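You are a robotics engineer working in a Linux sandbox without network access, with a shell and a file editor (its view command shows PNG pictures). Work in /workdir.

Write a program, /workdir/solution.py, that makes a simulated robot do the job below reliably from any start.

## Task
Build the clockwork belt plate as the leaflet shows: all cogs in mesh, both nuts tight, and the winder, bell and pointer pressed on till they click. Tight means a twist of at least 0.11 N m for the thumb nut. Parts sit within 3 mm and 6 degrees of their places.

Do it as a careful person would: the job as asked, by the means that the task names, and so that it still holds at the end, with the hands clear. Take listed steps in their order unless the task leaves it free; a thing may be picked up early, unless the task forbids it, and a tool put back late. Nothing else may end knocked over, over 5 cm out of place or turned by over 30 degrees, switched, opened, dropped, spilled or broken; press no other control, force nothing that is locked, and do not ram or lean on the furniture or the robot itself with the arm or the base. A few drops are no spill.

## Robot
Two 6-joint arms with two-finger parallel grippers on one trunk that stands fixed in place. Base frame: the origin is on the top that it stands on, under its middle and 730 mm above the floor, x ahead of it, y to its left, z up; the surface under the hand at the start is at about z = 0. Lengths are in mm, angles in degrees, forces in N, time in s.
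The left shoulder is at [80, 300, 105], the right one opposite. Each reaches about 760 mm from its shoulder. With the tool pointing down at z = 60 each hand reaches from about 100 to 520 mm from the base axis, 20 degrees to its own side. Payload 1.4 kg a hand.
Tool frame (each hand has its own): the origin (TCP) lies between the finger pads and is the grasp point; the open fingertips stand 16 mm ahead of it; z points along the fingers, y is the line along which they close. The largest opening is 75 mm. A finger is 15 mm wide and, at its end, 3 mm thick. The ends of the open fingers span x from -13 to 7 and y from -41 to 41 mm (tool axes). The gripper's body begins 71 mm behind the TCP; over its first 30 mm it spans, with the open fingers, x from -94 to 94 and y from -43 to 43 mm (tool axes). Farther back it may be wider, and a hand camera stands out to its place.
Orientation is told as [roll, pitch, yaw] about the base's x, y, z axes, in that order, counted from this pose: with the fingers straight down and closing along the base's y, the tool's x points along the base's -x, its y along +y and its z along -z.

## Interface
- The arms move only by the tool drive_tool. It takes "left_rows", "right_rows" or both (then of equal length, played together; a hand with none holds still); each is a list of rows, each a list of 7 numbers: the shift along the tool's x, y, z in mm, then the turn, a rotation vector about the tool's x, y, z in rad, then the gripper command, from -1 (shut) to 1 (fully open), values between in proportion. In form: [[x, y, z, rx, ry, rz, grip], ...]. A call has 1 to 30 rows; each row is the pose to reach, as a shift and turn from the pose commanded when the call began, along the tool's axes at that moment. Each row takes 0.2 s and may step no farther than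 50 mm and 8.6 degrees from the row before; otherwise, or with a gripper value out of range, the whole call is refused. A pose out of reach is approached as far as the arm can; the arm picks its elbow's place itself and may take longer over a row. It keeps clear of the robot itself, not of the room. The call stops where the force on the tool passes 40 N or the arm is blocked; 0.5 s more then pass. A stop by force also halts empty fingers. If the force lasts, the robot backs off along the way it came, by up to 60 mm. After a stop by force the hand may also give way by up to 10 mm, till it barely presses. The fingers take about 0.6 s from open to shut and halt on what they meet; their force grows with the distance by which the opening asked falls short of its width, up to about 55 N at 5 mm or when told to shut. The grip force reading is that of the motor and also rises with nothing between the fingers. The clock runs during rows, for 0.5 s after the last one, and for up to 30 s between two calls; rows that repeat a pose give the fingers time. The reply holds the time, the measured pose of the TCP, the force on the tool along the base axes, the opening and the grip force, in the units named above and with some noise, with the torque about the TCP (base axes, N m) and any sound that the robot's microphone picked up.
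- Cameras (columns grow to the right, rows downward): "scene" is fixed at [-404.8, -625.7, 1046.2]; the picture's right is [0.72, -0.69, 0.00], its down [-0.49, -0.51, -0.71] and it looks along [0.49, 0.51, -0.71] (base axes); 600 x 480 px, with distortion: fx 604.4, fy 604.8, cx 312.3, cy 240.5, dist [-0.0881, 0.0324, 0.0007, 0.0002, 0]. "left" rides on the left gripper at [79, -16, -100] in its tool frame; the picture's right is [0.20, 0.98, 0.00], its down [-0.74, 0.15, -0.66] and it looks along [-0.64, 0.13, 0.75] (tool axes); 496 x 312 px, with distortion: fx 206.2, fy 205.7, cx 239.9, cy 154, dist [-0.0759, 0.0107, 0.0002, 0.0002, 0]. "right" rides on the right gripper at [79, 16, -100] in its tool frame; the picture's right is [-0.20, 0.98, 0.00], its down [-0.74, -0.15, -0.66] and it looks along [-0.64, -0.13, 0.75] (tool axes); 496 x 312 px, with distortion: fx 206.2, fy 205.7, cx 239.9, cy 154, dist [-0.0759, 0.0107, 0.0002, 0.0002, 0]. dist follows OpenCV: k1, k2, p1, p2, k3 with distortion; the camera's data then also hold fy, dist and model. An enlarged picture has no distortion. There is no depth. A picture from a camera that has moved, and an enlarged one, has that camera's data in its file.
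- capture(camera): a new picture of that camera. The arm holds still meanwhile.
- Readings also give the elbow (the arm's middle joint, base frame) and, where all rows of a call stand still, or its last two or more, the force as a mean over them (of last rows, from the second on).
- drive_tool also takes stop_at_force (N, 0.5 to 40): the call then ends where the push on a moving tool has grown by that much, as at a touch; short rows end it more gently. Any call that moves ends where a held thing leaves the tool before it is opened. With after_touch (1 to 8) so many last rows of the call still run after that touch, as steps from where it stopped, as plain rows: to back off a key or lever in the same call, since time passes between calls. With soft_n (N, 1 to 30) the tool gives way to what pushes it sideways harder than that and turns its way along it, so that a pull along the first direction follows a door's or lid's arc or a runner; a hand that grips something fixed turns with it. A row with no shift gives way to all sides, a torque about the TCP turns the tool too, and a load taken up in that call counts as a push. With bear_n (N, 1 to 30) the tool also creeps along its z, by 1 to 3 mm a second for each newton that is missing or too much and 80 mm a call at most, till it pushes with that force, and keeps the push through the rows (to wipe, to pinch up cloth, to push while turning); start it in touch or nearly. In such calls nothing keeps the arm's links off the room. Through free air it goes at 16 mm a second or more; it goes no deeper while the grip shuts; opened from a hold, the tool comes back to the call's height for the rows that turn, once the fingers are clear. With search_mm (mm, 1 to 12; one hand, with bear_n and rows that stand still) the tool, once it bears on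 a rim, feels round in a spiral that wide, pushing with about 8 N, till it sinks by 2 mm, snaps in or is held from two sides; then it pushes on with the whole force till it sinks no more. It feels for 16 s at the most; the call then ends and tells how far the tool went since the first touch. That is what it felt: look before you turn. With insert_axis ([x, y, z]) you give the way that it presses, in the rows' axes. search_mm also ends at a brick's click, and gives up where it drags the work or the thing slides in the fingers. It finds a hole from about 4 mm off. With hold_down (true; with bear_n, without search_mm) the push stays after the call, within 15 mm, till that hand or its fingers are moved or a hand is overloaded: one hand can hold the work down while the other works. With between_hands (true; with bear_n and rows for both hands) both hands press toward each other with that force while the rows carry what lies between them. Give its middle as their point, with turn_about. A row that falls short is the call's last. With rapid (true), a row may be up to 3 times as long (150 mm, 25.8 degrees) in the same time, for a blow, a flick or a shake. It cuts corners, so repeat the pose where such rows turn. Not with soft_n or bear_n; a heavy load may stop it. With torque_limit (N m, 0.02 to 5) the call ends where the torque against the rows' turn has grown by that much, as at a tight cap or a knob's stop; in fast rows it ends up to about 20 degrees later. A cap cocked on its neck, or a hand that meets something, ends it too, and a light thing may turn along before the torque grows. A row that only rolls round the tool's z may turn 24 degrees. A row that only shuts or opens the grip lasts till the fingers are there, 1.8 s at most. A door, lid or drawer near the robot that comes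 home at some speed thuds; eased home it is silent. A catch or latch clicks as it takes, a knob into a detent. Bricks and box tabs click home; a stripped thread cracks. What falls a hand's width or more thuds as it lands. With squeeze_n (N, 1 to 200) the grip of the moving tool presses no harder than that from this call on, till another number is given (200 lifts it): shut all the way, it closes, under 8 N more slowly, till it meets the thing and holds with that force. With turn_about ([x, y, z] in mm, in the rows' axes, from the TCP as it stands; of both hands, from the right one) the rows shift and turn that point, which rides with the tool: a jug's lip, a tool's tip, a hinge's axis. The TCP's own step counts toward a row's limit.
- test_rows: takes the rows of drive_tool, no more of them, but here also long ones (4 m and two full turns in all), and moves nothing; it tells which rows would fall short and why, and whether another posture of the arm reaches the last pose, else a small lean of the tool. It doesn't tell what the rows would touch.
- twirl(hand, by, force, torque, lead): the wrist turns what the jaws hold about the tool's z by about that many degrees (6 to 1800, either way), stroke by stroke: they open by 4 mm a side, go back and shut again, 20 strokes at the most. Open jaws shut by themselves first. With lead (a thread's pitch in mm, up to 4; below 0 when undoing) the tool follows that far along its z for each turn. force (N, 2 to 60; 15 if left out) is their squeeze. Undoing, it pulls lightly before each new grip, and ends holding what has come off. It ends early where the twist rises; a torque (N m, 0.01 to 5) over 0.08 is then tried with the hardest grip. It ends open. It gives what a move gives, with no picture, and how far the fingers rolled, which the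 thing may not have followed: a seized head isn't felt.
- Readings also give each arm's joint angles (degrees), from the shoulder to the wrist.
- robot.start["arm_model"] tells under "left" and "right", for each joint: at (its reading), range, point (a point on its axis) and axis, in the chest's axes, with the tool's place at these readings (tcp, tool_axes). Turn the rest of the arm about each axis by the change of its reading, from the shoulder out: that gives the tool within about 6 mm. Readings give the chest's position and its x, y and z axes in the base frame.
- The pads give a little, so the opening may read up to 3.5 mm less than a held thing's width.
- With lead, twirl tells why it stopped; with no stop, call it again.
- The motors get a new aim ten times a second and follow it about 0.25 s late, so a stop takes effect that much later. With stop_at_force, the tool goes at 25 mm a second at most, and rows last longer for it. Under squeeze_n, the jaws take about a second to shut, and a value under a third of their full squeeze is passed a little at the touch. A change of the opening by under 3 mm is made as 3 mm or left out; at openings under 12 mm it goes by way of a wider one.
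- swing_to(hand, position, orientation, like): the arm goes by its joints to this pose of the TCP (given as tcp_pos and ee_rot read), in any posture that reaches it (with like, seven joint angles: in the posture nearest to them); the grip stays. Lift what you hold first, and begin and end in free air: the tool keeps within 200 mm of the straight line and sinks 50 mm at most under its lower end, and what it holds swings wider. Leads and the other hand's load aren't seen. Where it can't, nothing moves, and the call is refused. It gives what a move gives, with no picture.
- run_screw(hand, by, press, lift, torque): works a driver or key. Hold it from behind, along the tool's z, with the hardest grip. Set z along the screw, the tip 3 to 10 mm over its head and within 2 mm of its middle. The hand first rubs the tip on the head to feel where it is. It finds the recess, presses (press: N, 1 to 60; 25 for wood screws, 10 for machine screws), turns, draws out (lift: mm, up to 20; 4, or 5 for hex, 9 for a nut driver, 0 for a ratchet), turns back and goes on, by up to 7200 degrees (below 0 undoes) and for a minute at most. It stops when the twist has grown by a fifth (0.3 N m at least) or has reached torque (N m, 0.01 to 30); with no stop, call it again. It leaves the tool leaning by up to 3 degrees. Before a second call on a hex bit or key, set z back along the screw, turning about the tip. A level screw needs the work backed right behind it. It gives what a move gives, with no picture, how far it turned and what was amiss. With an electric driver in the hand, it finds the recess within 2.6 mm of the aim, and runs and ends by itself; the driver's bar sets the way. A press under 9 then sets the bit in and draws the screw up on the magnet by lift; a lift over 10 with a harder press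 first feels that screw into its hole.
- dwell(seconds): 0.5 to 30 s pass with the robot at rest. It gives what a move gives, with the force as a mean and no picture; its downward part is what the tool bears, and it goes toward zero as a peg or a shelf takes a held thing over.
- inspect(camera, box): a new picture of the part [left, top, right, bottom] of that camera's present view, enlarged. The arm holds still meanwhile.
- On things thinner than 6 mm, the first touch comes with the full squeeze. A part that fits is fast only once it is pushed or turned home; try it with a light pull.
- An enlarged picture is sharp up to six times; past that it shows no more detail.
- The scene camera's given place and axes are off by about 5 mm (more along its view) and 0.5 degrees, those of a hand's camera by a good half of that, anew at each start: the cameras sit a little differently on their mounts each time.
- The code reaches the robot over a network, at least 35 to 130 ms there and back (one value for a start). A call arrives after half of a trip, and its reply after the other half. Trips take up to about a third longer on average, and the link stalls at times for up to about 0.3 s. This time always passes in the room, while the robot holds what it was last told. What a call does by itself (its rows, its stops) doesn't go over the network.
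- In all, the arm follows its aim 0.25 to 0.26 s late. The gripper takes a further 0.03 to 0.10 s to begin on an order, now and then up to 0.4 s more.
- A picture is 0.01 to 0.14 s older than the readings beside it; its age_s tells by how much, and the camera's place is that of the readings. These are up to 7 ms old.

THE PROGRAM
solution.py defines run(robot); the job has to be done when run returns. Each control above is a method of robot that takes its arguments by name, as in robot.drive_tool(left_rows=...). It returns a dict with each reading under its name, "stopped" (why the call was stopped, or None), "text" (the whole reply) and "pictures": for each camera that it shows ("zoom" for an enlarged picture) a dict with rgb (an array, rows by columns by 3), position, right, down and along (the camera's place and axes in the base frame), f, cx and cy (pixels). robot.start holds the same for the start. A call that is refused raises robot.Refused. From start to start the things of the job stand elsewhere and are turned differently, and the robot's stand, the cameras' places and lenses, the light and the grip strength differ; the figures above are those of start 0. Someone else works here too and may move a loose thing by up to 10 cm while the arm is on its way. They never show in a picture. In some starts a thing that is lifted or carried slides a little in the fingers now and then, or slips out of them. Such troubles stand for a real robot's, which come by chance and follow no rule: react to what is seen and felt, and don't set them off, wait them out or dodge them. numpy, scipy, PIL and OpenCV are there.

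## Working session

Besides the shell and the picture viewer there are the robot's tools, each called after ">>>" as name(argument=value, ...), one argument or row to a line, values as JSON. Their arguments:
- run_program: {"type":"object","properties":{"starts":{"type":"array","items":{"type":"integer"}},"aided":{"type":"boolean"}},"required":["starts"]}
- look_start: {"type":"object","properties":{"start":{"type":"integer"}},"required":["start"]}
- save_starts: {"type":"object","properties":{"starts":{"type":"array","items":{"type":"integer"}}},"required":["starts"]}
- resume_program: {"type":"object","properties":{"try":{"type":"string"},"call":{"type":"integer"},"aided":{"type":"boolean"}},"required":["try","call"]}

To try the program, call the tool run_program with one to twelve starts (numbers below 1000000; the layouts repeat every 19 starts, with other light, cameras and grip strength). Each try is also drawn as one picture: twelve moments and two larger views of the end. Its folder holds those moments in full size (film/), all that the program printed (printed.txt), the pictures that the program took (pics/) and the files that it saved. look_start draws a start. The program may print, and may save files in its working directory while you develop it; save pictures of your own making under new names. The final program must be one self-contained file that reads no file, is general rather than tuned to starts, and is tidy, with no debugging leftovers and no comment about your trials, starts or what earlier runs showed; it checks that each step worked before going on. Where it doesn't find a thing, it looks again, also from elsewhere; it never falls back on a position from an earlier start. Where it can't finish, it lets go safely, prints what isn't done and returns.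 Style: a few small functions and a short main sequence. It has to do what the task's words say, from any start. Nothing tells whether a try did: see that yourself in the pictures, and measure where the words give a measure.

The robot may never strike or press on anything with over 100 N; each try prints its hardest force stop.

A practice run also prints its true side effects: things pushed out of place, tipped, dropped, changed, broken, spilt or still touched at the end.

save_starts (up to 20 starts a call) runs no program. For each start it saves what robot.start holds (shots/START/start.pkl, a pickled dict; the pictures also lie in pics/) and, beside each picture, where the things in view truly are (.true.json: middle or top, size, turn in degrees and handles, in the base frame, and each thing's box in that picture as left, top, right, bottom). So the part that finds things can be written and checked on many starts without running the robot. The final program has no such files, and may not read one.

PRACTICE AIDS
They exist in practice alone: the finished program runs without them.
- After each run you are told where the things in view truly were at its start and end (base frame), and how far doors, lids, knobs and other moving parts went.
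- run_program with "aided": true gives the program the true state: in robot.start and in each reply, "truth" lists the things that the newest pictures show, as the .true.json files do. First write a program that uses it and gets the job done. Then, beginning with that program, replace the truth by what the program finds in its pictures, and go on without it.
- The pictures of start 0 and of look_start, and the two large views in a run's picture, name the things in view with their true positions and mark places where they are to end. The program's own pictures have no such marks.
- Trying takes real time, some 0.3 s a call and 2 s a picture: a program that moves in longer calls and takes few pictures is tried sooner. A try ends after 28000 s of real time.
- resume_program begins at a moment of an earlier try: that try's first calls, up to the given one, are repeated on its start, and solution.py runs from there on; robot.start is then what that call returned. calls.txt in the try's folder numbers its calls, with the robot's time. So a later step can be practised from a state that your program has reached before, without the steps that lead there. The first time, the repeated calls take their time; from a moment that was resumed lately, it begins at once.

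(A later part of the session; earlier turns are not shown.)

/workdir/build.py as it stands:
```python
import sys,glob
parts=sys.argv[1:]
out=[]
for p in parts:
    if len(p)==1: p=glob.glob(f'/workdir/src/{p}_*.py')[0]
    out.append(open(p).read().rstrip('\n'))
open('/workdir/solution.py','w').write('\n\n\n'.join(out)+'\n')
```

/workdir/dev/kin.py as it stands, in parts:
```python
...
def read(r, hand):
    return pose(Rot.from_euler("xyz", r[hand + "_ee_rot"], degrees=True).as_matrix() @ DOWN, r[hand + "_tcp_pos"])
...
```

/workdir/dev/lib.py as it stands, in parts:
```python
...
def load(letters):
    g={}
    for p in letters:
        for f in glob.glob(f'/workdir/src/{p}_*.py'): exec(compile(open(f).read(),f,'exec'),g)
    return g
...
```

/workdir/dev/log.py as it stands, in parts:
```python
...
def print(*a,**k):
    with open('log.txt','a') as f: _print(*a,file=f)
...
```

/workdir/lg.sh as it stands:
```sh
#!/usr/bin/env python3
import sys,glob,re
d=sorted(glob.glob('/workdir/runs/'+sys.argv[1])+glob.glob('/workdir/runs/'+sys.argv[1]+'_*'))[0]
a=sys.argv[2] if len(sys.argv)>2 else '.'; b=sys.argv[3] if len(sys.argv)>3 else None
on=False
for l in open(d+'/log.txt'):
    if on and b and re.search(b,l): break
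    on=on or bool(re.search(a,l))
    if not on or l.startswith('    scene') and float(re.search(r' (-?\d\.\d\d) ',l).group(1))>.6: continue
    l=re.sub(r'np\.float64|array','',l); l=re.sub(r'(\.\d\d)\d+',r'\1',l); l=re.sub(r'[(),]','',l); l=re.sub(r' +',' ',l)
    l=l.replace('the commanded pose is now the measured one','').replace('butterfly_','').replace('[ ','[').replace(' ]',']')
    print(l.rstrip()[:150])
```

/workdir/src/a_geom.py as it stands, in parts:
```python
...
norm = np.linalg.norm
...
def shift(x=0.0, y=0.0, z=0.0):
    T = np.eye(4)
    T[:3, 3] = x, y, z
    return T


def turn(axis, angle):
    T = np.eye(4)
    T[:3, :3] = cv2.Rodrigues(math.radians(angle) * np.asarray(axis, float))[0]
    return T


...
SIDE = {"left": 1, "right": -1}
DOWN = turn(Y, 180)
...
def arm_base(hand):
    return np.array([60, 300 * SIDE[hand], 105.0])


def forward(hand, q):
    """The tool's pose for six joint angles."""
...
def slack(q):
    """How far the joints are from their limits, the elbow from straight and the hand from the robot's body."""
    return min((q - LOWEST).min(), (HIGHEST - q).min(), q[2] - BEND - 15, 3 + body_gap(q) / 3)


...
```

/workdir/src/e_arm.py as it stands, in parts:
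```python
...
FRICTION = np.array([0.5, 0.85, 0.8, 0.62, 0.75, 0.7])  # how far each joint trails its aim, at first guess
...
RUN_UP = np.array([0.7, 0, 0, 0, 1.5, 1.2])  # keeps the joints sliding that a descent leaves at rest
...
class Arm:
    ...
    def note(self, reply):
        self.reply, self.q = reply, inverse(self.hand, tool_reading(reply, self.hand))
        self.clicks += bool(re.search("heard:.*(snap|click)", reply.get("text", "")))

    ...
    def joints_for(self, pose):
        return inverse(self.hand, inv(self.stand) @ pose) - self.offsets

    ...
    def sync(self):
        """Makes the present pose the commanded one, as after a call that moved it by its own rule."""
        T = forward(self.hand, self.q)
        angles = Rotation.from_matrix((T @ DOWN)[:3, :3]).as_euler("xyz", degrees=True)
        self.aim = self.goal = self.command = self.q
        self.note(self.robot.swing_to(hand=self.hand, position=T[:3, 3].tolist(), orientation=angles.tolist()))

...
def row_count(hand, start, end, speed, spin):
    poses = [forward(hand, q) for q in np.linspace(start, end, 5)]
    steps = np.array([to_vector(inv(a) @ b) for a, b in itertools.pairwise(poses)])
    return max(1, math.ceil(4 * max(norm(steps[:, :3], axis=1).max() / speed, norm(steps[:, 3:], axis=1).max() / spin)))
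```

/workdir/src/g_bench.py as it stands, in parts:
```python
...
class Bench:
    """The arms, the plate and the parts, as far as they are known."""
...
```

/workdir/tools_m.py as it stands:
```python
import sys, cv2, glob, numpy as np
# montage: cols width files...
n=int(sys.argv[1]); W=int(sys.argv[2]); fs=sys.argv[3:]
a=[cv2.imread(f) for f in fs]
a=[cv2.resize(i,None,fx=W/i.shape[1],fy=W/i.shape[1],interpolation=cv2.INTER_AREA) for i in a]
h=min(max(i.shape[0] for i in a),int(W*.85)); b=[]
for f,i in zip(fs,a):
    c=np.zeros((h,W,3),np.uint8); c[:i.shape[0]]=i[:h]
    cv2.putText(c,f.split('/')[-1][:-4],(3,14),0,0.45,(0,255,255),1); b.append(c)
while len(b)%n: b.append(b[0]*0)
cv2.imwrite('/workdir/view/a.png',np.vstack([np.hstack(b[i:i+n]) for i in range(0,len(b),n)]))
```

>>> resume_program(
  try="023_start10",
  call=97,
)

```text
start 10: the program ran to its end; ended at 279 s after 82 calls; force stops 0; side effects: none; picture: runs/024_start10/film.png
truly, at the start (base frame, mm): belt plate middle [317.0, 150.0, 36.0], turned -90.0 degrees; large gold cog middle [414.0, -159.0, 18.0], turned -6.0 degrees; copper double cog middle [193.0, -41.0, 18.0], turned 105.0 degrees; middle silver cog middle [146.0, 215.0, 8.0], turned -106.0 degrees; gold double cog middle [345.0, 315.0, 22.0], turned 92.0 degrees; single copper cog middle [361.0, 449.0, 18.0], turned -79.0 degrees; small silver cog middle [378.0, -76.0, 18.0], turned -41.0 degrees; cream collar middle [497.0, 157.0, 14.0], turned 102.0 degrees; bridge bar middle [455.0, 150.0, 22.0], turned -90.0 degrees; black pillar middle [422.0, 461.0, 23.0], turned -80.0 degrees; black pillar middle [323.0, -37.0, 23.0], turned 103.0 degrees; thumb nut middle [510.0, 100.0, 16.0], turned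 -8.0 degrees; thumb nut middle [268.0, -183.0, 16.0], turned 39.0 degrees; butterfly winder middle [501.0, 196.0, 14.0], turned 158.0 degrees; silver bell middle [498.0, 348.0, 18.0], turned -71.0 degrees; red pointer middle [433.0, 274.0, 16.0], turned -116.0 degrees
truly, at the end (base frame, mm): belt plate middle [317.0, 150.0, 36.0], turned -90.0 degrees; large gold cog middle [414.0, -159.0, 18.0], turned -6.0 degrees; copper double cog middle [193.0, -41.0, 18.0], turned 105.0 degrees; middle silver cog middle [146.0, 215.0, 8.0], turned -106.0 degrees; gold double cog middle [345.0, 315.0, 22.0], turned 92.0 degrees; single copper cog middle [361.0, 449.0, 18.0], turned -79.0 degrees; small silver cog middle [378.0, -76.0, 18.0], turned -41.0 degrees; cream collar middle [497.0, 157.0, 14.0], turned 102.0 degrees; bridge bar middle [455.0, 150.0, 22.0], turned -90.0 degrees; black pillar middle [422.0, 461.0, 23.0], turned -80.0 degrees; black pillar middle [323.0, -37.0, 23.0], turned 103.0 degrees; thumb nut middle [510.0, 100.0, 16.0], turned -8.0 degrees; thumb nut middle [268.0, -183.0, 16.0], turned 39.0 degrees; butterfly winder middle [305.0, 204.0, 55.0], turned 90.0 degrees; silver bell middle [490.0, 348.0, 18.0], turned -66.0 degrees; red pointer middle [433.0, 274.0, 16.0], turned -116.0 degrees
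```

```bash
cd /workdir && ./lg.sh 024; python3 tools_m.py 5 320 runs/024_start10/v*bell[-0-9]*.jpg
```

```text
Fri Dec 25 11:21:59 2026
 v001_loose_silver_bell 0.85 [491.39 347.24 8.] 0.8
 loose [491.36 347.34 7.91] -1.09
180.0
at 9.44 [-0.76 0.85 7.98]
push 2 8.74
push 4 8.41
push 6 3.76
push 8 3.26
h -1.5 20 tip 6.4 -> 3.1 width 33.1 16.7 [-0.3 1.2 0.0]
 lifted 13.36 33.1
h 0 20 tip 9.1 -> 5.0 width 33.1 15.9 [1.7 -0.3 0.1]
 lifted 16.82 33.1
h 2 20 tip 6.1 -> 6.1 width 32.8 16.2 [3.3 1.2 3.2]
 lifted 17.57 32.8
h 4 20 tip 5.0 -> 2.3 width 33.1 16.3 [0.7 -0.1 1.1]
 lifted 12.78 33.1
h 6 20 tip 4.7 -> 3.1 width 33.1 16.7 [-0.5 0.6 0.2]
 lifted 10.11 33.1
h 9 20 tip 10.1 -> 8.2 width 32.8 16.1 [2.2 0.3 0.1]
 lifted 15.67 32.8
h -1.5 200 tip 2.6 -> 1.8 width 32.8 54.0 [1.8 0.0 1.5]
 lifted 6.81 32.4
h 0 200 tip -0.3 -> -0.6 width 32.4 54.0 [-2.0 0.5 1.4]
 lifted 6.60 32.4
h 2 200 tip 1.5 -> 1.4 width 32.4 54.0 [3.1 1.1 4.7]
 lifted 8.85 32.4
h 4 200 tip 3.9 -> 3.8 width 32.0 54.5 [1.2 0.5 3.7]
 lifted 12.26 32.0
```

View /workdir/view/a.png

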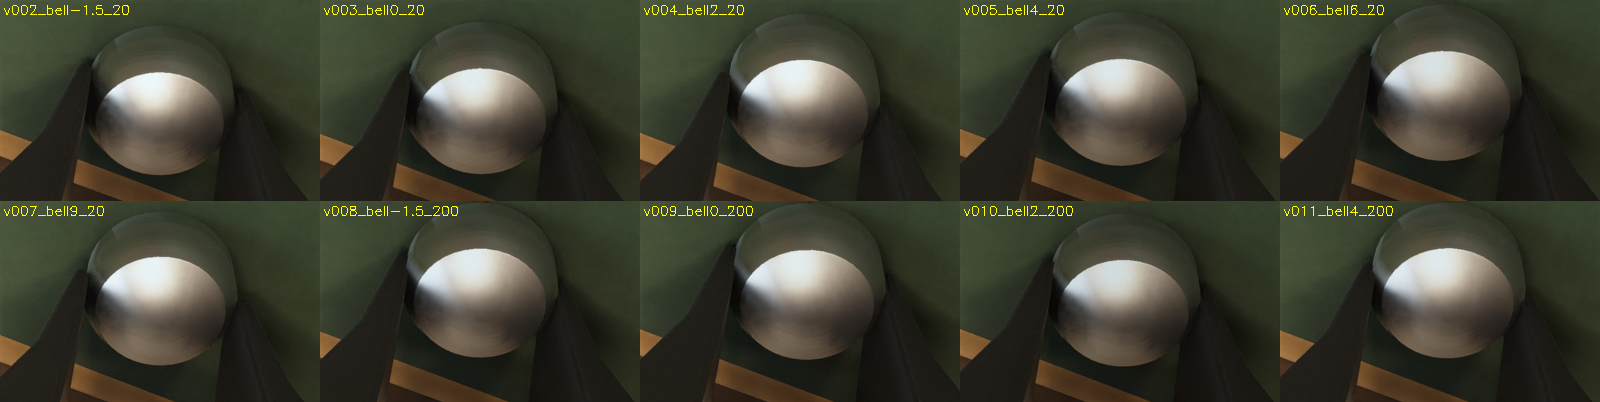

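```bash
cd /workdir && cat > dev/x6.py <<'E'
def run(robot):
    bench=Bench(robot); rng=np.random.default_rng(int(abs(robot.start['right_tcp_pos'][2])*1000)); out=[]
    arms=bench.arms
    for k in range(14):
        Q=[]
        for arm in arms:
            while 1:
                r=rng.uniform(240,510); b=rng.uniform(-25,25)
                T=shift(*arm_base(arm.hand)[:2],75)@turn(Z,b)@shift(r)@turn(Z,rng.uniform(-100,100))@turn(Y,-rng.choice([0,0,0,8,16,24,-8,-16]))@DOWN
                if min(slack(arm.joints_for(shift(z=z)@T)) for z in (0,22))>3: break
            q=arm.joints_for(T); Q.append((q,arm.joints_for(shift(z=(12,20)[k%2])@T)-RUN_UP))
        def drive(routes):
            rows={}
            n=max(map(len,routes))
            for arm,r in zip(arms,routes): r+=r[-1:]*(n-len(r)); rows.update(arm.rows(r)); arm.command=r[-1]
            rep=robot.drive_tool(**rows)
            for arm in arms:
                arm.note(rep)
                if rep['stopped'] or 'out of reach' in rep['text']: print(rep['text']); arm.sync()
            return [arm.q for arm in arms]
        def line(arm,a,b,speed): return list(np.linspace(a,b,1+row_count(arm.hand,a,b,speed,7.5))[1:])
        try:
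          drive([line(arm,arm.command,s,35) for arm,(q,s) in zip(arms,Q)])
          for t,speed in enumerate((7,7,7,3.5,3.5)):
            routes=[]; A=[]
            for arm,(q,s) in zip(arms,Q):
                lead=FRICTION*np.sign(q-s); A.append(q+lead)
                routes.append(line(arm,arm.command,s-lead,14)+list(np.linspace(s+lead,q+lead,1+row_count(arm.hand,s,q,speed,7.5)))+[q+lead])
            q1=drive(routes); q2=drive([[a]*2 for a in A])
            for i,arm in enumerate(arms): out.append((arm.hand,k,speed,Q[i][0],Q[i][1],A[i],q1[i],q2[i]))
        except robot.Refused as e: print(e); [a.sync() for a in arms]
    pickle.dump(out,open('fr.pkl','wb'))
E
python3 build.py src/*.py dev/log.py dev/x6.py
```

```text
(no output)
```

>>> run_program(
  starts=[10,1,5],
)

```text
start 10: the program ran to its end; ended at 278 s after 156 calls; force stops 0; side effects: none; picture: runs/025_start10/film.png
truly, at the start (base frame, mm): belt plate middle [317.0, 150.0, 36.0], turned -90.0 degrees; large gold cog middle [414.0, -159.0, 18.0], turned -6.0 degrees; copper double cog middle [193.0, -41.0, 18.0], turned 105.0 degrees; middle silver cog middle [146.0, 215.0, 8.0], turned -106.0 degrees; gold double cog middle [345.0, 315.0, 22.0], turned 92.0 degrees; single copper cog middle [361.0, 449.0, 18.0], turned -79.0 degrees; small silver cog middle [378.0, -76.0, 18.0], turned -41.0 degrees; cream collar middle [497.0, 157.0, 14.0], turned 102.0 degrees; bridge bar middle [455.0, 150.0, 22.0], turned -90.0 degrees; black pillar middle [422.0, 461.0, 23.0], turned -80.0 degrees; black pillar middle [323.0, -37.0, 23.0], turned 103.0 degrees; thumb nut middle [510.0, 100.0, 16.0], turned -8.0 degrees; thumb nut middle [268.0, -183.0, 16.0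], turned 39.0 degrees; butterfly winder middle [501.0, 196.0, 14.0], turned 158.0 degrees; silver bell middle [498.0, 348.0, 18.0], turned -71.0 degrees; red pointer middle [433.0, 274.0, 16.0], turned -116.0 degrees
truly, at the end (base frame, mm): belt plate middle [317.0, 150.0, 36.0], turned -90.0 degrees; large gold cog middle [414.0, -159.0, 18.0], turned -6.0 degrees; copper double cog middle [193.0, -41.0, 18.0], turned 105.0 degrees; middle silver cog middle [146.0, 215.0, 8.0], turned -106.0 degrees; gold double cog middle [345.0, 315.0, 22.0], turned 92.0 degrees; single copper cog middle [361.0, 449.0, 18.0], turned -79.0 degrees; small silver cog middle [378.0, -76.0, 18.0], turned -41.0 degrees; cream collar middle [497.0, 157.0, 14.0], turned 102.0 degrees; bridge bar middle [455.0, 150.0, 22.0], turned -90.0 degrees; black pillar middle [422.0, 461.0, 23.0], turned -80.0 degrees; black pillar middle [323.0, -37.0, 23.0], turned 103.0 degrees; thumb nut middle [510.0, 100.0, 16.0], turned -8.0 degrees; thumb nut middle [268.0, -183.0, 16.0], turned 39.0 degrees; butterfly winder middle [501.0, 196.0, 14.0], turned 158.0 degrees; silver bell middle [498.0, 348.0, 18.0], turned -71.0 degrees; red pointer middle [433.0, 274.0, 16.0], turned -116.0 degrees

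start 1: the program ran to its end; ended at 270 s after 156 calls; force stops 0; side effects: none; picture: runs/025_start1/film.png
truly, at the start (base frame, mm): belt plate middle [317.0, 50.0, 36.0], turned -90.0 degrees; large gold cog middle [368.0, -271.0, 18.0], turned 162.0 degrees; copper double cog middle [401.0, -140.0, 22.0], turned 106.0 degrees; middle silver cog middle [206.0, 233.0, 17.0], turned 135.0 degrees; gold double cog middle [282.0, 268.0, 22.0], turned -75.0 degrees; single copper cog middle [373.0, 346.0, 18.0], turned -130.0 degrees; small silver cog middle [184.0, -156.0, 9.0], turned -37.0 degrees; cream collar middle [253.0, 364.0, 14.0], turned -15.0 degrees; bridge bar middle [455.0, 50.0, 22.0], turned -90.0 degrees; black pillar middle [467.0, 318.0, 23.0], turned 142.0 degrees; black pillar middle [493.0, -198.0, 23.0], turned -63.0 degrees; thumb nut middle [507.0, 250.0, 16.0], turned 25.0 degrees; thumb nut middle [285.0, -269.0, 16.0], turned 91.0 degrees; butterfly winder middle [481.0, -152.0, 14.0], turned 108.0 degrees; silver bell middle [504.0, 146.0, 18.0], turned -32.0 degrees; red pointer middle [411.0, -40.0, 16.0], turned 134.0 degrees
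truly, at the end (base frame, mm): belt plate middle [317.0, 50.0, 36.0], turned -90.0 degrees; large gold cog middle [368.0, -271.0, 18.0], turned 162.0 degrees; copper double cog middle [401.0, -140.0, 22.0], turned 106.0 degrees; middle silver cog middle [206.0, 233.0, 17.0], turned 135.0 degrees; gold double cog middle [288.0, 217.0, 22.0], turned -73.0 degrees; single copper cog middle [373.0, 346.0, 18.0], turned -130.0 degrees; small silver cog middle [184.0, -156.0, 9.0], turned -37.0 degrees; cream collar middle [253.0, 364.0, 14.0], turned -15.0 degrees; bridge bar middle [455.0, 50.0, 22.0], turned -90.0 degrees; black pillar middle [467.0, 318.0, 23.0], turned 142.0 degrees; black pillar middle [493.0, -198.0, 23.0], turned -63.0 degrees; thumb nut middle [507.0, 250.0, 16.0], turned 25.0 degrees; thumb nut middle [285.0, -269.0, 16.0], turned 91.0 degrees; butterfly winder middle [481.0, -152.0, 14.0], turned 108.0 degrees; silver bell middle [504.0, 146.0, 18.0], turned -32.0 degrees; red pointer middle [411.0, -40.0, 16.0], turned 134.0 degrees

start 5: the program ran to its end; ended at 285 s after 156 calls; force stops 0; side effects: none; picture: runs/025_start5/film.png
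truly, at the start (base frame, mm): belt plate middle [317.0, 150.0, 36.0], turned -90.0 degrees; large gold cog middle [402.0, -177.0, 18.0], turned -47.0 degrees; copper double cog middle [216.0, 0.0, 22.0], turned 169.0 degrees; middle silver cog middle [199.0, 322.0, 15.0], turned -180.0 degrees; gold double cog middle [345.0, 315.0, 22.0], turned 92.0 degrees; single copper cog middle [257.0, 449.0, 18.0], turned -72.0 degrees; small silver cog middle [296.0, 3.0, 18.0], turned 141.0 degrees; cream collar middle [494.0, 209.0, 14.0], turned 48.0 degrees; bridge bar middle [455.0, 150.0, 22.0], turned -90.0 degrees; black pillar middle [422.0, -55.0, 23.0], turned -75.0 degrees; black pillar middle [521.0, -82.0, 23.0], turned 61.0 degrees; thumb nut middle [490.0, 399.0, 16.0], turned 40.0 degrees; thumb nut middle [428.0, -88.0, 16.0], turned -176.0 degrees; butterfly winder middle [252.0, -163.0, 14.0], turned 147.0 degrees; silver bell middle [370.0, 469.0, 18.0], turned -148.0 degrees; red pointer middle [369.0, -103.0, 16.0], turned -133.0 degrees
truly, at the end (base frame, mm): belt plate middle [317.0, 150.0, 36.0], turned -90.0 degrees; large gold cog middle [402.0, -177.0, 18.0], turned -47.0 degrees; copper double cog middle [216.0, 0.0, 22.0], turned 169.0 degrees; middle silver cog middle [199.0, 322.0, 15.0], turned -180.0 degrees; gold double cog middle [345.0, 315.0, 22.0], turned 92.0 degrees; single copper cog middle [257.0, 449.0, 18.0], turned -72.0 degrees; small silver cog middle [296.0, 3.0, 18.0], turned 141.0 degrees; cream collar middle [494.0, 209.0, 14.0], turned 48.0 degrees; bridge bar middle [455.0, 150.0, 22.0], turned -90.0 degrees; black pillar middle [422.0, -55.0, 23.0], turned -75.0 degrees; black pillar middle [521.0, -82.0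, 23.0], turned 61.0 degrees; thumb nut middle [490.0, 399.0, 16.0], turned 40.0 degrees; thumb nut middle [428.0, -88.0, 16.0], turned -176.0 degrees; butterfly winder middle [252.0, -163.0, 14.0], turned 147.0 degrees; silver bell middle [370.0, 469.0, 18.0], turned -148.0 degrees; red pointer middle [369.0, -103.0, 16.0], turned -133.0 degrees
```

```bash
cd /workdir && cat > dev/fr.py <<'E'
exec(open('/workdir/dev/lib.py').read())
for s in 10,1,5:
    D=pickle.load(open(f'/workdir/runs/025_start{s}/fr.pkl','rb'))
    for hand in SIDE:
        d=[x for x in D if x[0]==hand]
        q,st,A,q1,q2=(np.array([x[i] for x in d]) for i in range(3,8)); sg=np.sign(q-st); tr=(A-q1)*sg
        g=tr.reshape(-1,5,6)
        print(s,hand,'trail fast',g[:,:3].mean((0,1)),'slow',g[:,3:].mean((0,1)),'within',g[:,:3].std(1,ddof=1).mean(0),g[:,3:].std(1,ddof=1).mean(0),'between',g[:,:3].mean(1).std(0),'creep',abs(q2-q1).mean(0))
        if s==10 and hand=='left':
            for k in np.argsort(q[::5,1]):
                i=5*k; T=forward(hand,q[i]); print('r %.0f'%norm(T[:2,3]-arm_base(hand)[:2]),'run',(q-st)[i,1:4],'j2',g[k,:,1],'j3',g[k,:,2],'j4',g[k,:,3],'dz',np.array([forward(hand,x)[2,3]-T[2,3] for x in q1[i:i+5]]).round(1))
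E
python3 dev/fr.py
```

```text
10 left trail fast [0.39 0.52 0.74 0.73 0.72 0.63] slow [0.4  0.56 0.69 0.64 0.73 0.61] within [0.06 0.06 0.18 0.15 0.09 0.08] [0.07 0.04 0.13 0.13 0.11 0.1 ] between [0.05 0.33 0.12 0.12 0.1  0.06] creep [0.02 0.03 0.07 0.09 0.05 0.05]
r 300 run [ 0.66  3.85 -4.51] j2 [0.51 0.62 0.66 0.82 0.78] j3 [0.87 0.79 0.91 0.73 0.77] j4 [0.81 0.68 0.88 0.63 0.57] dz [-1.4 -1.2 -0.5 -0.5 -0.6]
r 293 run [ 0.46  2.23 -2.69] j2 [0.39 0.36 0.36 0.55 0.66] j3 [0.7  0.72 0.54 0.75 0.52] j4 [0.6  0.59 0.41 0.76 0.37] dz [-2.6 -2.5 -3.3 -1.5 -2.1]
r 247 run [ 1.01  3.45 -4.46] j2 [0.62 0.69 0.74 0.78 0.66] j3 [0.89 0.75 0.97 0.65 0.61] j4 [0.79 0.71 0.89 0.57 0.68] dz [-0.4 -0.8  0.2 -0.8 -1.2]
r 259 run [ 0.49  2.15 -2.64] j2 [0.21 0.34 0.45 0.39 0.38] j3 [0.97 0.67 0.74 0.72 0.77] j4 [0.95 0.68 0.66 0.67 0.72] dz [-1.7 -2.4 -1.8 -2.1 -1.9]
r 351 run [ 0.69  3.7  -4.38] j2 [0.45 0.66 0.61 0.69 0.78] j3 [0.84 0.77 0.98 0.48 0.83] j4 [0.65 0.8  0.95 0.51 0.78] dz [-2.1 -1.1 -0.7 -2.3 -0.5]
r 353 run [ 0.35  2.28 -2.63] j2 [0.28 0.27 0.35 0.39 0.44] j3 [0.76 0.59 0.4  0.75 0.91] j4 [0.69 0.61 0.49 0.61 0.99] dz [-3.6 -4.4 -4.8 -2.9 -2.1]
r 373 run [ 0.25  2.38 -2.63] j2 [0.08 0.27 0.3  0.38 0.4 ] j3 [0.74 0.59 0.11 0.57 0.48] j4 [0.78 0.61 0.36 0.41 0.45] dz [-5.  -4.5 -6.3 -3.9 -4.1]
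r 397 run [ 0.23  2.41 -2.64] j2 [0.26 0.26 0.23 0.23 0.23] j3 [0.97 0.73 0.71 1.17 0.87] j4 [0.98 0.86 0.84 1.12 0.95] dz [-3.2 -4.3 -4.6 -2.5 -3.8]
r 421 run [ 0.32  4.09 -4.41] j2 [1.12 1.14 1.01 1.   0.98] j3 [0.81 0.53 1.02 0.75 0.82] j4 [1.   0.63 1.21 0.67 0.86] dz [1.7 0.7 1.9 0.8 0.9]
r 360 run [ 0.22  2.41 -2.63] j2 [0.1  0.16 0.16 0.17 0.08] j3 [0.78 0.75 0.45 0.79 0.68] j4 [0.78 0.66 0.35 0.64 0.58] dz [-4.4 -4.2 -5.6 -4.  -5. ]
r 388 run [ 0.2   4.25 -4.45] j2 [1.13 1.15 1.09 0.95 0.96] j3 [0.73 0.73 0.46 0.58 0.88] j4 [0.75 0.81 0.55 0.62 0.86] dz [ 1.4  1.6  0.1 -0.3  1. ]
r 387 run [ 0.23  4.2  -4.43] j2 [0.82 0.87 0.82 0.81 0.76] j3 [1.01 0.71 0.56 0.77 0.65] j4 [0.79 0.67 0.55 0.71 0.55] dz [ 0.7 -0.2 -1.2 -0.2 -1.3]
r 414 run [-0.05  2.81 -2.76] j2 [-0.01 -0.    0.02  0.01  0.02] j3 [1.16 0.54 0.6  0.21 0.38] j4 [1.13 0.68 0.52 0.24 0.42] dz [7.5 4.8 4.8 3.2 3.9]
r 438 run [-0.47  5.33 -4.87] j2 [0.71 0.67 0.72 0.69 0.57] j3 [0.83 1.02 0.77 0.86 0.29] j4 [0.74 0.85 0.73 0.68 0.36] dz [ 1.1  2.3  0.8  1.4 -0.2]
10 right trail fast [0.41 0.62 0.83 0.88 0.69 0.66] slow [0.4  0.62 0.83 0.82 0.67 0.64] within [0.07 0.08 0.16 0.14 0.08 0.1 ] [0.07 0.04 0.1  0.11 0.11 0.09] between [0.05 0.29 0.13 0.18 0.07 0.1 ] creep [0.03 0.04 0.07 0.11 0.06 0.05]
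1 left trail fast [0.38 0.68 0.79 0.85 0.81 0.62] slow [0.4  0.7  0.78 0.79 0.83 0.61] within [0.09 0.06 0.18 0.13 0.12 0.12] [0.06 0.04 0.16 0.11 0.1  0.12] between [0.04 0.26 0.07 0.08 0.11 0.07] creep [0.04 0.03 0.07 0.09 0.06 0.06]
1 right trail fast [0.45 0.51 0.8  0.84 0.66 0.57] slow [0.45 0.53 0.74 0.79 0.66 0.56] within [0.05 0.08 0.18 0.16 0.11 0.11] [0.07 0.04 0.2  0.15 0.08 0.1 ] between [0.07 0.44 0.13 0.14 0.09 0.09] creep [0.02 0.04 0.07 0.1  0.05 0.04]
5 left trail fast [0.37 0.7  0.68 0.6  0.72 0.65] slow [0.4  0.68 0.93 0.7  0.71 0.66] within [0.11 0.14 0.24 0.19 0.1  0.15] [0.09 0.07 0.25 0.17 0.08 0.12] between [0.1  0.18 0.25 0.16 0.11 0.12] creep [0.02 0.03 0.04 0.08 0.05 0.04]
5 right trail fast [0.4  0.62 0.8  0.89 0.81 0.66] slow [0.4  0.67 0.77 0.8  0.82 0.66] within [0.13 0.12 0.32 0.3  0.12 0.17] [0.06 0.07 0.15 0.18 0.06 0.1 ] between [0.06 0.35 0.22 0.17 0.07 0.11] creep [0.03 0.03 0.05 0.09 0.05 0.05]
```

```bash
cd /workdir; wc -l src/*.py
```

```text
  141 src/a_geom.py
   83 src/b_view.py
  152 src/c_shape.py
  137 src/d_kit.py
  188 src/e_arm.py
  130 src/f_find.py
  163 src/g_bench.py
  146 src/h_plan.py
  157 src/i_skill.py
  187 src/j_fit.py
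   39 src/k_main.py
 1523 total
```

```bash
cd /workdir; cat src/a_geom.py src/b_view.py
```

```text
"""Builds the clockwork belt plate. Lengths are in mm, angles in degrees, poses are 4 x 4."""
import contextlib
import functools
import itertools
import math
import re
import time
from dataclasses import dataclass, replace

import cv2
import numpy as np
from scipy import fft
from scipy.optimize import least_squares
from scipy.spatial.transform import Rotation

# ---------------------------------------------------------------- geometry

X, Y, Z = np.eye(3)
inv = np.linalg.inv
norm = np.linalg.norm


class Trouble(Exception):
    """A step did not work."""


class Stopped(Trouble):
    """An arm was stopped on its way."""


def shift(x=0.0, y=0.0, z=0.0):
    T = np.eye(4)
    T[:3, 3] = x, y, z
    return T


def turn(axis, angle):
    T = np.eye(4)
    T[:3, :3] = cv2.Rodrigues(math.radians(angle) * np.asarray(axis, float))[0]
    return T


def from_vector(v):
    """The pose for a shift and a rotation vector."""
    return shift(*v[:3]) @ turn(v[3:], 1)


def to_vector(T):
    return np.r_[T[:3, 3], Rotation.from_matrix(T[:3, :3]).as_rotvec(degrees=True)]


def apply(T, points):
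    return points @ T[:3, :3].T + T[:3, 3]


def at(T, position):
    """The pose T, moved to another position."""
    return shift(*(position - T[:3, 3])) @ T


def heading(T):
    return math.degrees(math.atan2(T[1, 0], T[0, 0]))


def levelled(T, height=0.0):
    return shift(*T[:2, 3], height) @ turn(Z, heading(T))


def tilt(T):
    return math.degrees(math.acos(np.clip(T[2, 2], -1, 1)))


def wrap(angle, period=360):
    return (angle + period / 2) % period - period / 2


def unit(v):
    return v / (norm(v, axis=-1, keepdims=True) + 1e-9)


# ---------------------------------------------------------------- kinematics

SIDE = {"left": 1, "right": -1}
DOWN = turn(Y, 180)
SHOULDER, UPPER_ARM, FOREARM, BEND, WRIST = 20.0, 264.0, 252.24, 13.76, 74.0
FLANGE = shift(44.0, 0, 166.3)
LOWEST = np.array([-148, -88, 2, -88, 2, -118.0])
HIGHEST = np.array([173, 118, 175, 88, 178, 118.0])
HAND_BALLS = np.array([(0, 0, -5, 48), (-44, 0, -70, 70), (-44, 0, -166, 58), (79, -16, -100, 22.0)])  # middle, radius
TRUNK_RODS = np.array([(0, 0, 0, 0, 0, 900, 28), (0, 0, 0, 0, 0, 10, 44),  # start, run, radius
                       (60, 300, 0, 0, 0, 80, 78), (60, -300, 0, 0, 0, 250, 78.0)])


def arm_base(hand):
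    return np.array([60, 300 * SIDE[hand], 105.0])


def forward(hand, q):
    """The tool's pose for six joint angles."""
    s = SIDE[hand]
    a, b = math.radians(q[1]), math.radians(q[1] + q[2] - BEND)
    wrist = shift(SHOULDER + UPPER_ARM * math.sin(a) + FOREARM * math.sin(b), 0,
                  UPPER_ARM * math.cos(a) + FOREARM * math.cos(b))
    return (shift(*arm_base(hand)) @ turn(Z, -s * q[0]) @ wrist @ turn(Y, sum(q[1:4]) - 180)
            @ shift(z=-WRIST) @ turn(X, s * (q[4] - 90)) @ turn(Z, s * q[5]) @ DOWN @ FLANGE)


def inverse(hand, T):
    """The joint angles for a tool pose; beyond the arm's length the elbow comes out straight."""
    s = SIDE[hand]
    w = T[:3, 3] - T[:3, :3] @ FLANGE[:3, 3] - arm_base(hand)
    yaw = math.degrees(math.atan2(w[1], w[0]))
    R = turn(Z, -yaw) @ T @ DOWN
    pitch, side, roll = math.atan2(R[0, 2], R[2, 2]), -math.asin(R[1, 2]), math.atan2(R[1, 0], R[1, 1])
    r, h = math.hypot(w[0], w[1]) - SHOULDER + WRIST * math.sin(pitch), w[2] + WRIST * math.cos(pitch)
    c = min(1, max(-1, (r * r + h * h - UPPER_ARM ** 2 - FOREARM ** 2) / (2 * UPPER_ARM * FOREARM)))
    lift = math.atan2(r, h) - math.atan2(FOREARM * math.sqrt(1 - c * c), UPPER_ARM + FOREARM * c)
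    q2, q3 = math.degrees(lift), math.degrees(math.acos(c)) + BEND
    return np.array([-s * yaw, q2, q3, math.degrees(pitch) + 180 - q2 - q3,
                     90 + s * math.degrees(side), s * math.degrees(roll)])


def body_gap(q):
    """How far the left hand, or the right one alike, stays from the pole, the arms' bases and its upper arm."""
    centres = apply(forward("left", q), HAND_BALLS[:, :3])[:, None]
    shoulder = shift(*arm_base("left")) @ turn(Z, -q[0]) @ shift(SHOULDER) @ turn(Y, q[1])
    rods = np.vstack([TRUNK_RODS, np.r_[shoulder[:3, 3], UPPER_ARM * shoulder[:3, 2], 42]])
    offsets, along = centres - rods[:, :3], rods[:, 3:6]
    share = ((offsets * along).sum(axis=2) / (along ** 2).sum(axis=1)).clip(0, 1)
    return (norm(offsets - share[..., None] * along, axis=2) - rods[:, 6] - HAND_BALLS[:, 3:]).min()


def slack(q):
    """How far the joints are from their limits, the elbow from straight and the hand from the robot's body."""
    return min((q - LOWEST).min(), (HIGHEST - q).min(), q[2] - BEND - 15, 3 + body_gap(q) / 3)


def tool_reading(reply, hand):
    T = shift(*reply[hand + "_tcp_pos"])
    T[:3, :3] = Rotation.from_euler("xyz", reply[hand + "_ee_rot"], degrees=True).as_matrix()
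    return T @ DOWN
# ---------------------------------------------------------------- pictures

class View:
    """A picture without distortion, with its camera's pose, focal length and centre."""

    def __init__(self, rgb, pose, focal, centre):
        self.rgb, self.pose, self.focal, self.centre = rgb, pose, focal, centre
        self.smooth = cv2.GaussianBlur(np.sqrt(rgb.astype(np.float32) + 8), (0, 0), 0.8)
        self.covered = (rgb.max(axis=2) == 0).astype(np.uint8)
        self.screens = []  # each tells which points, given in the camera's frame, it hides

    @property
    def eye(self):
        return self.pose[:3, 3]

    def pixels(self, points):
        local = apply(inv(self.pose), points)
        return local[..., :2] / np.maximum(local[..., 2:], 1) * self.focal + self.centre

    def shows(self, pixels):
        return sample(1 - self.covered, pixels.reshape(-1, 1, 2)).ravel() > 0

    def grain(self, point):
        """The width of a pixel at that point."""
        return apply(inv(self.pose), point)[2] / self.focal

    def edges(self, pixels, normals, reach):
        """For each pixel: how far along its normal the best edge lies, and how strong it is."""
        steps = np.arange(-reach - 1, reach + 1.01, 0.5)
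        lines = pixels[:, None] + steps[:, None] * normals[:, None]
        along = (normals[:, ::-1] * [1, -1])[:, None]
        colour = sum(sample(self.smooth, lines + k * along) for k in (-1, 0, 1)) / 3
        slope, steps = norm(colour[:, 2:] - colour[:, :-2], axis=2), steps[2:-2]
        before, here, after = slope[:, :-2], slope[:, 1:-1], slope[:, 2:]
        peaks = here * (here >= after) * (here > before)
        best = np.arange(len(pixels)), (peaks * np.exp(-(steps / reach) ** 2)).argmax(axis=1)
        vertex = (before - after)[best] / ((before + after - 2 * here)[best] - 1e-9)
        return steps[best[1]] + np.clip(vertex / 4, -0.5, 0.5), peaks[best]


def sample(image, pixels):
    return cv2.remap(image, pixels.astype(np.float32), None, cv2.INTER_LINEAR)


def camera_pose(picture):
    T = shift(*picture["position"])
    T[:3, :3] = Rotation.from_matrix(np.column_stack([picture[k] for k in ("right", "down", "along")])).as_matrix()
    return T


def photograph(robot, camera, pose, points, zoom):
    """One view of all the points, put together from enlarged pictures."""
    lens = robot.start["pictures"][camera]
    size = np.array(lens["rgb"].shape[1::-1])
    local = apply(inv(pose), points)
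    rays = local[:, :2] / np.maximum(local[:, 2:], 1)
    r2 = (rays ** 2).sum(axis=1, keepdims=True)
    spots = rays * (1 + lens["dist"][0] * r2 + lens["dist"][1] * r2 ** 2) * lens["f"] + [lens["cx"], lens["cy"]]
    hull = cv2.convexHull(np.clip(spots, 0, size).astype(np.float32))
    low, span = hull.min(axis=(0, 1)), np.ptp(hull, axis=(0, 1))
    count = np.maximum(np.ceil(span * zoom / size - 0.25), 1).astype(int)
    tile = size * np.clip(((span / count + 4) / size).max(), 1 / 6, 1)
    tiles = []
    for index in np.ndindex(*count):
        corner = np.clip(low + (np.array(index) + 0.5) * span / count - tile / 2, 0, size - tile)
        frame = (corner + tile * [[0, 0], [1, 0], [1, 1], [0, 1]]).astype(np.float32)
        if not tiles or cv2.intersectConvexConvex(hull, frame)[0] > 0:
            box = [int(round(v)) for v in (*corner, *(corner + tile))]
            tiles.append(robot.inspect(camera=camera, box=box)["pictures"]["zoom"])
    return View(*stitch(tiles, pose))


def stitch(tiles, pose):
    focal = max(t["f"] for t in tiles)
    spans = np.array([[(np.array(corner) - [t["cx"], t["cy"]]) * focal / t["f"]
                       for corner in ((0, 0), t["rgb"].shape[1::-1])] for t in tiles])
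    centre = -spans[:, 0].min(axis=0)
    width, height = np.round(spans[:, 1].max(axis=0) + centre).astype(int)
    rgb = np.zeros((height, width, 3), np.uint8)
    for t, span in zip(tiles, spans):
        warp = np.column_stack([np.eye(2) * focal / t["f"], span[0] + centre])
        cv2.warpAffine(np.maximum(t["rgb"], 1), warp, (width, height), rgb, borderMode=cv2.BORDER_TRANSPARENT)
    return rgb, pose, focal, centre
```

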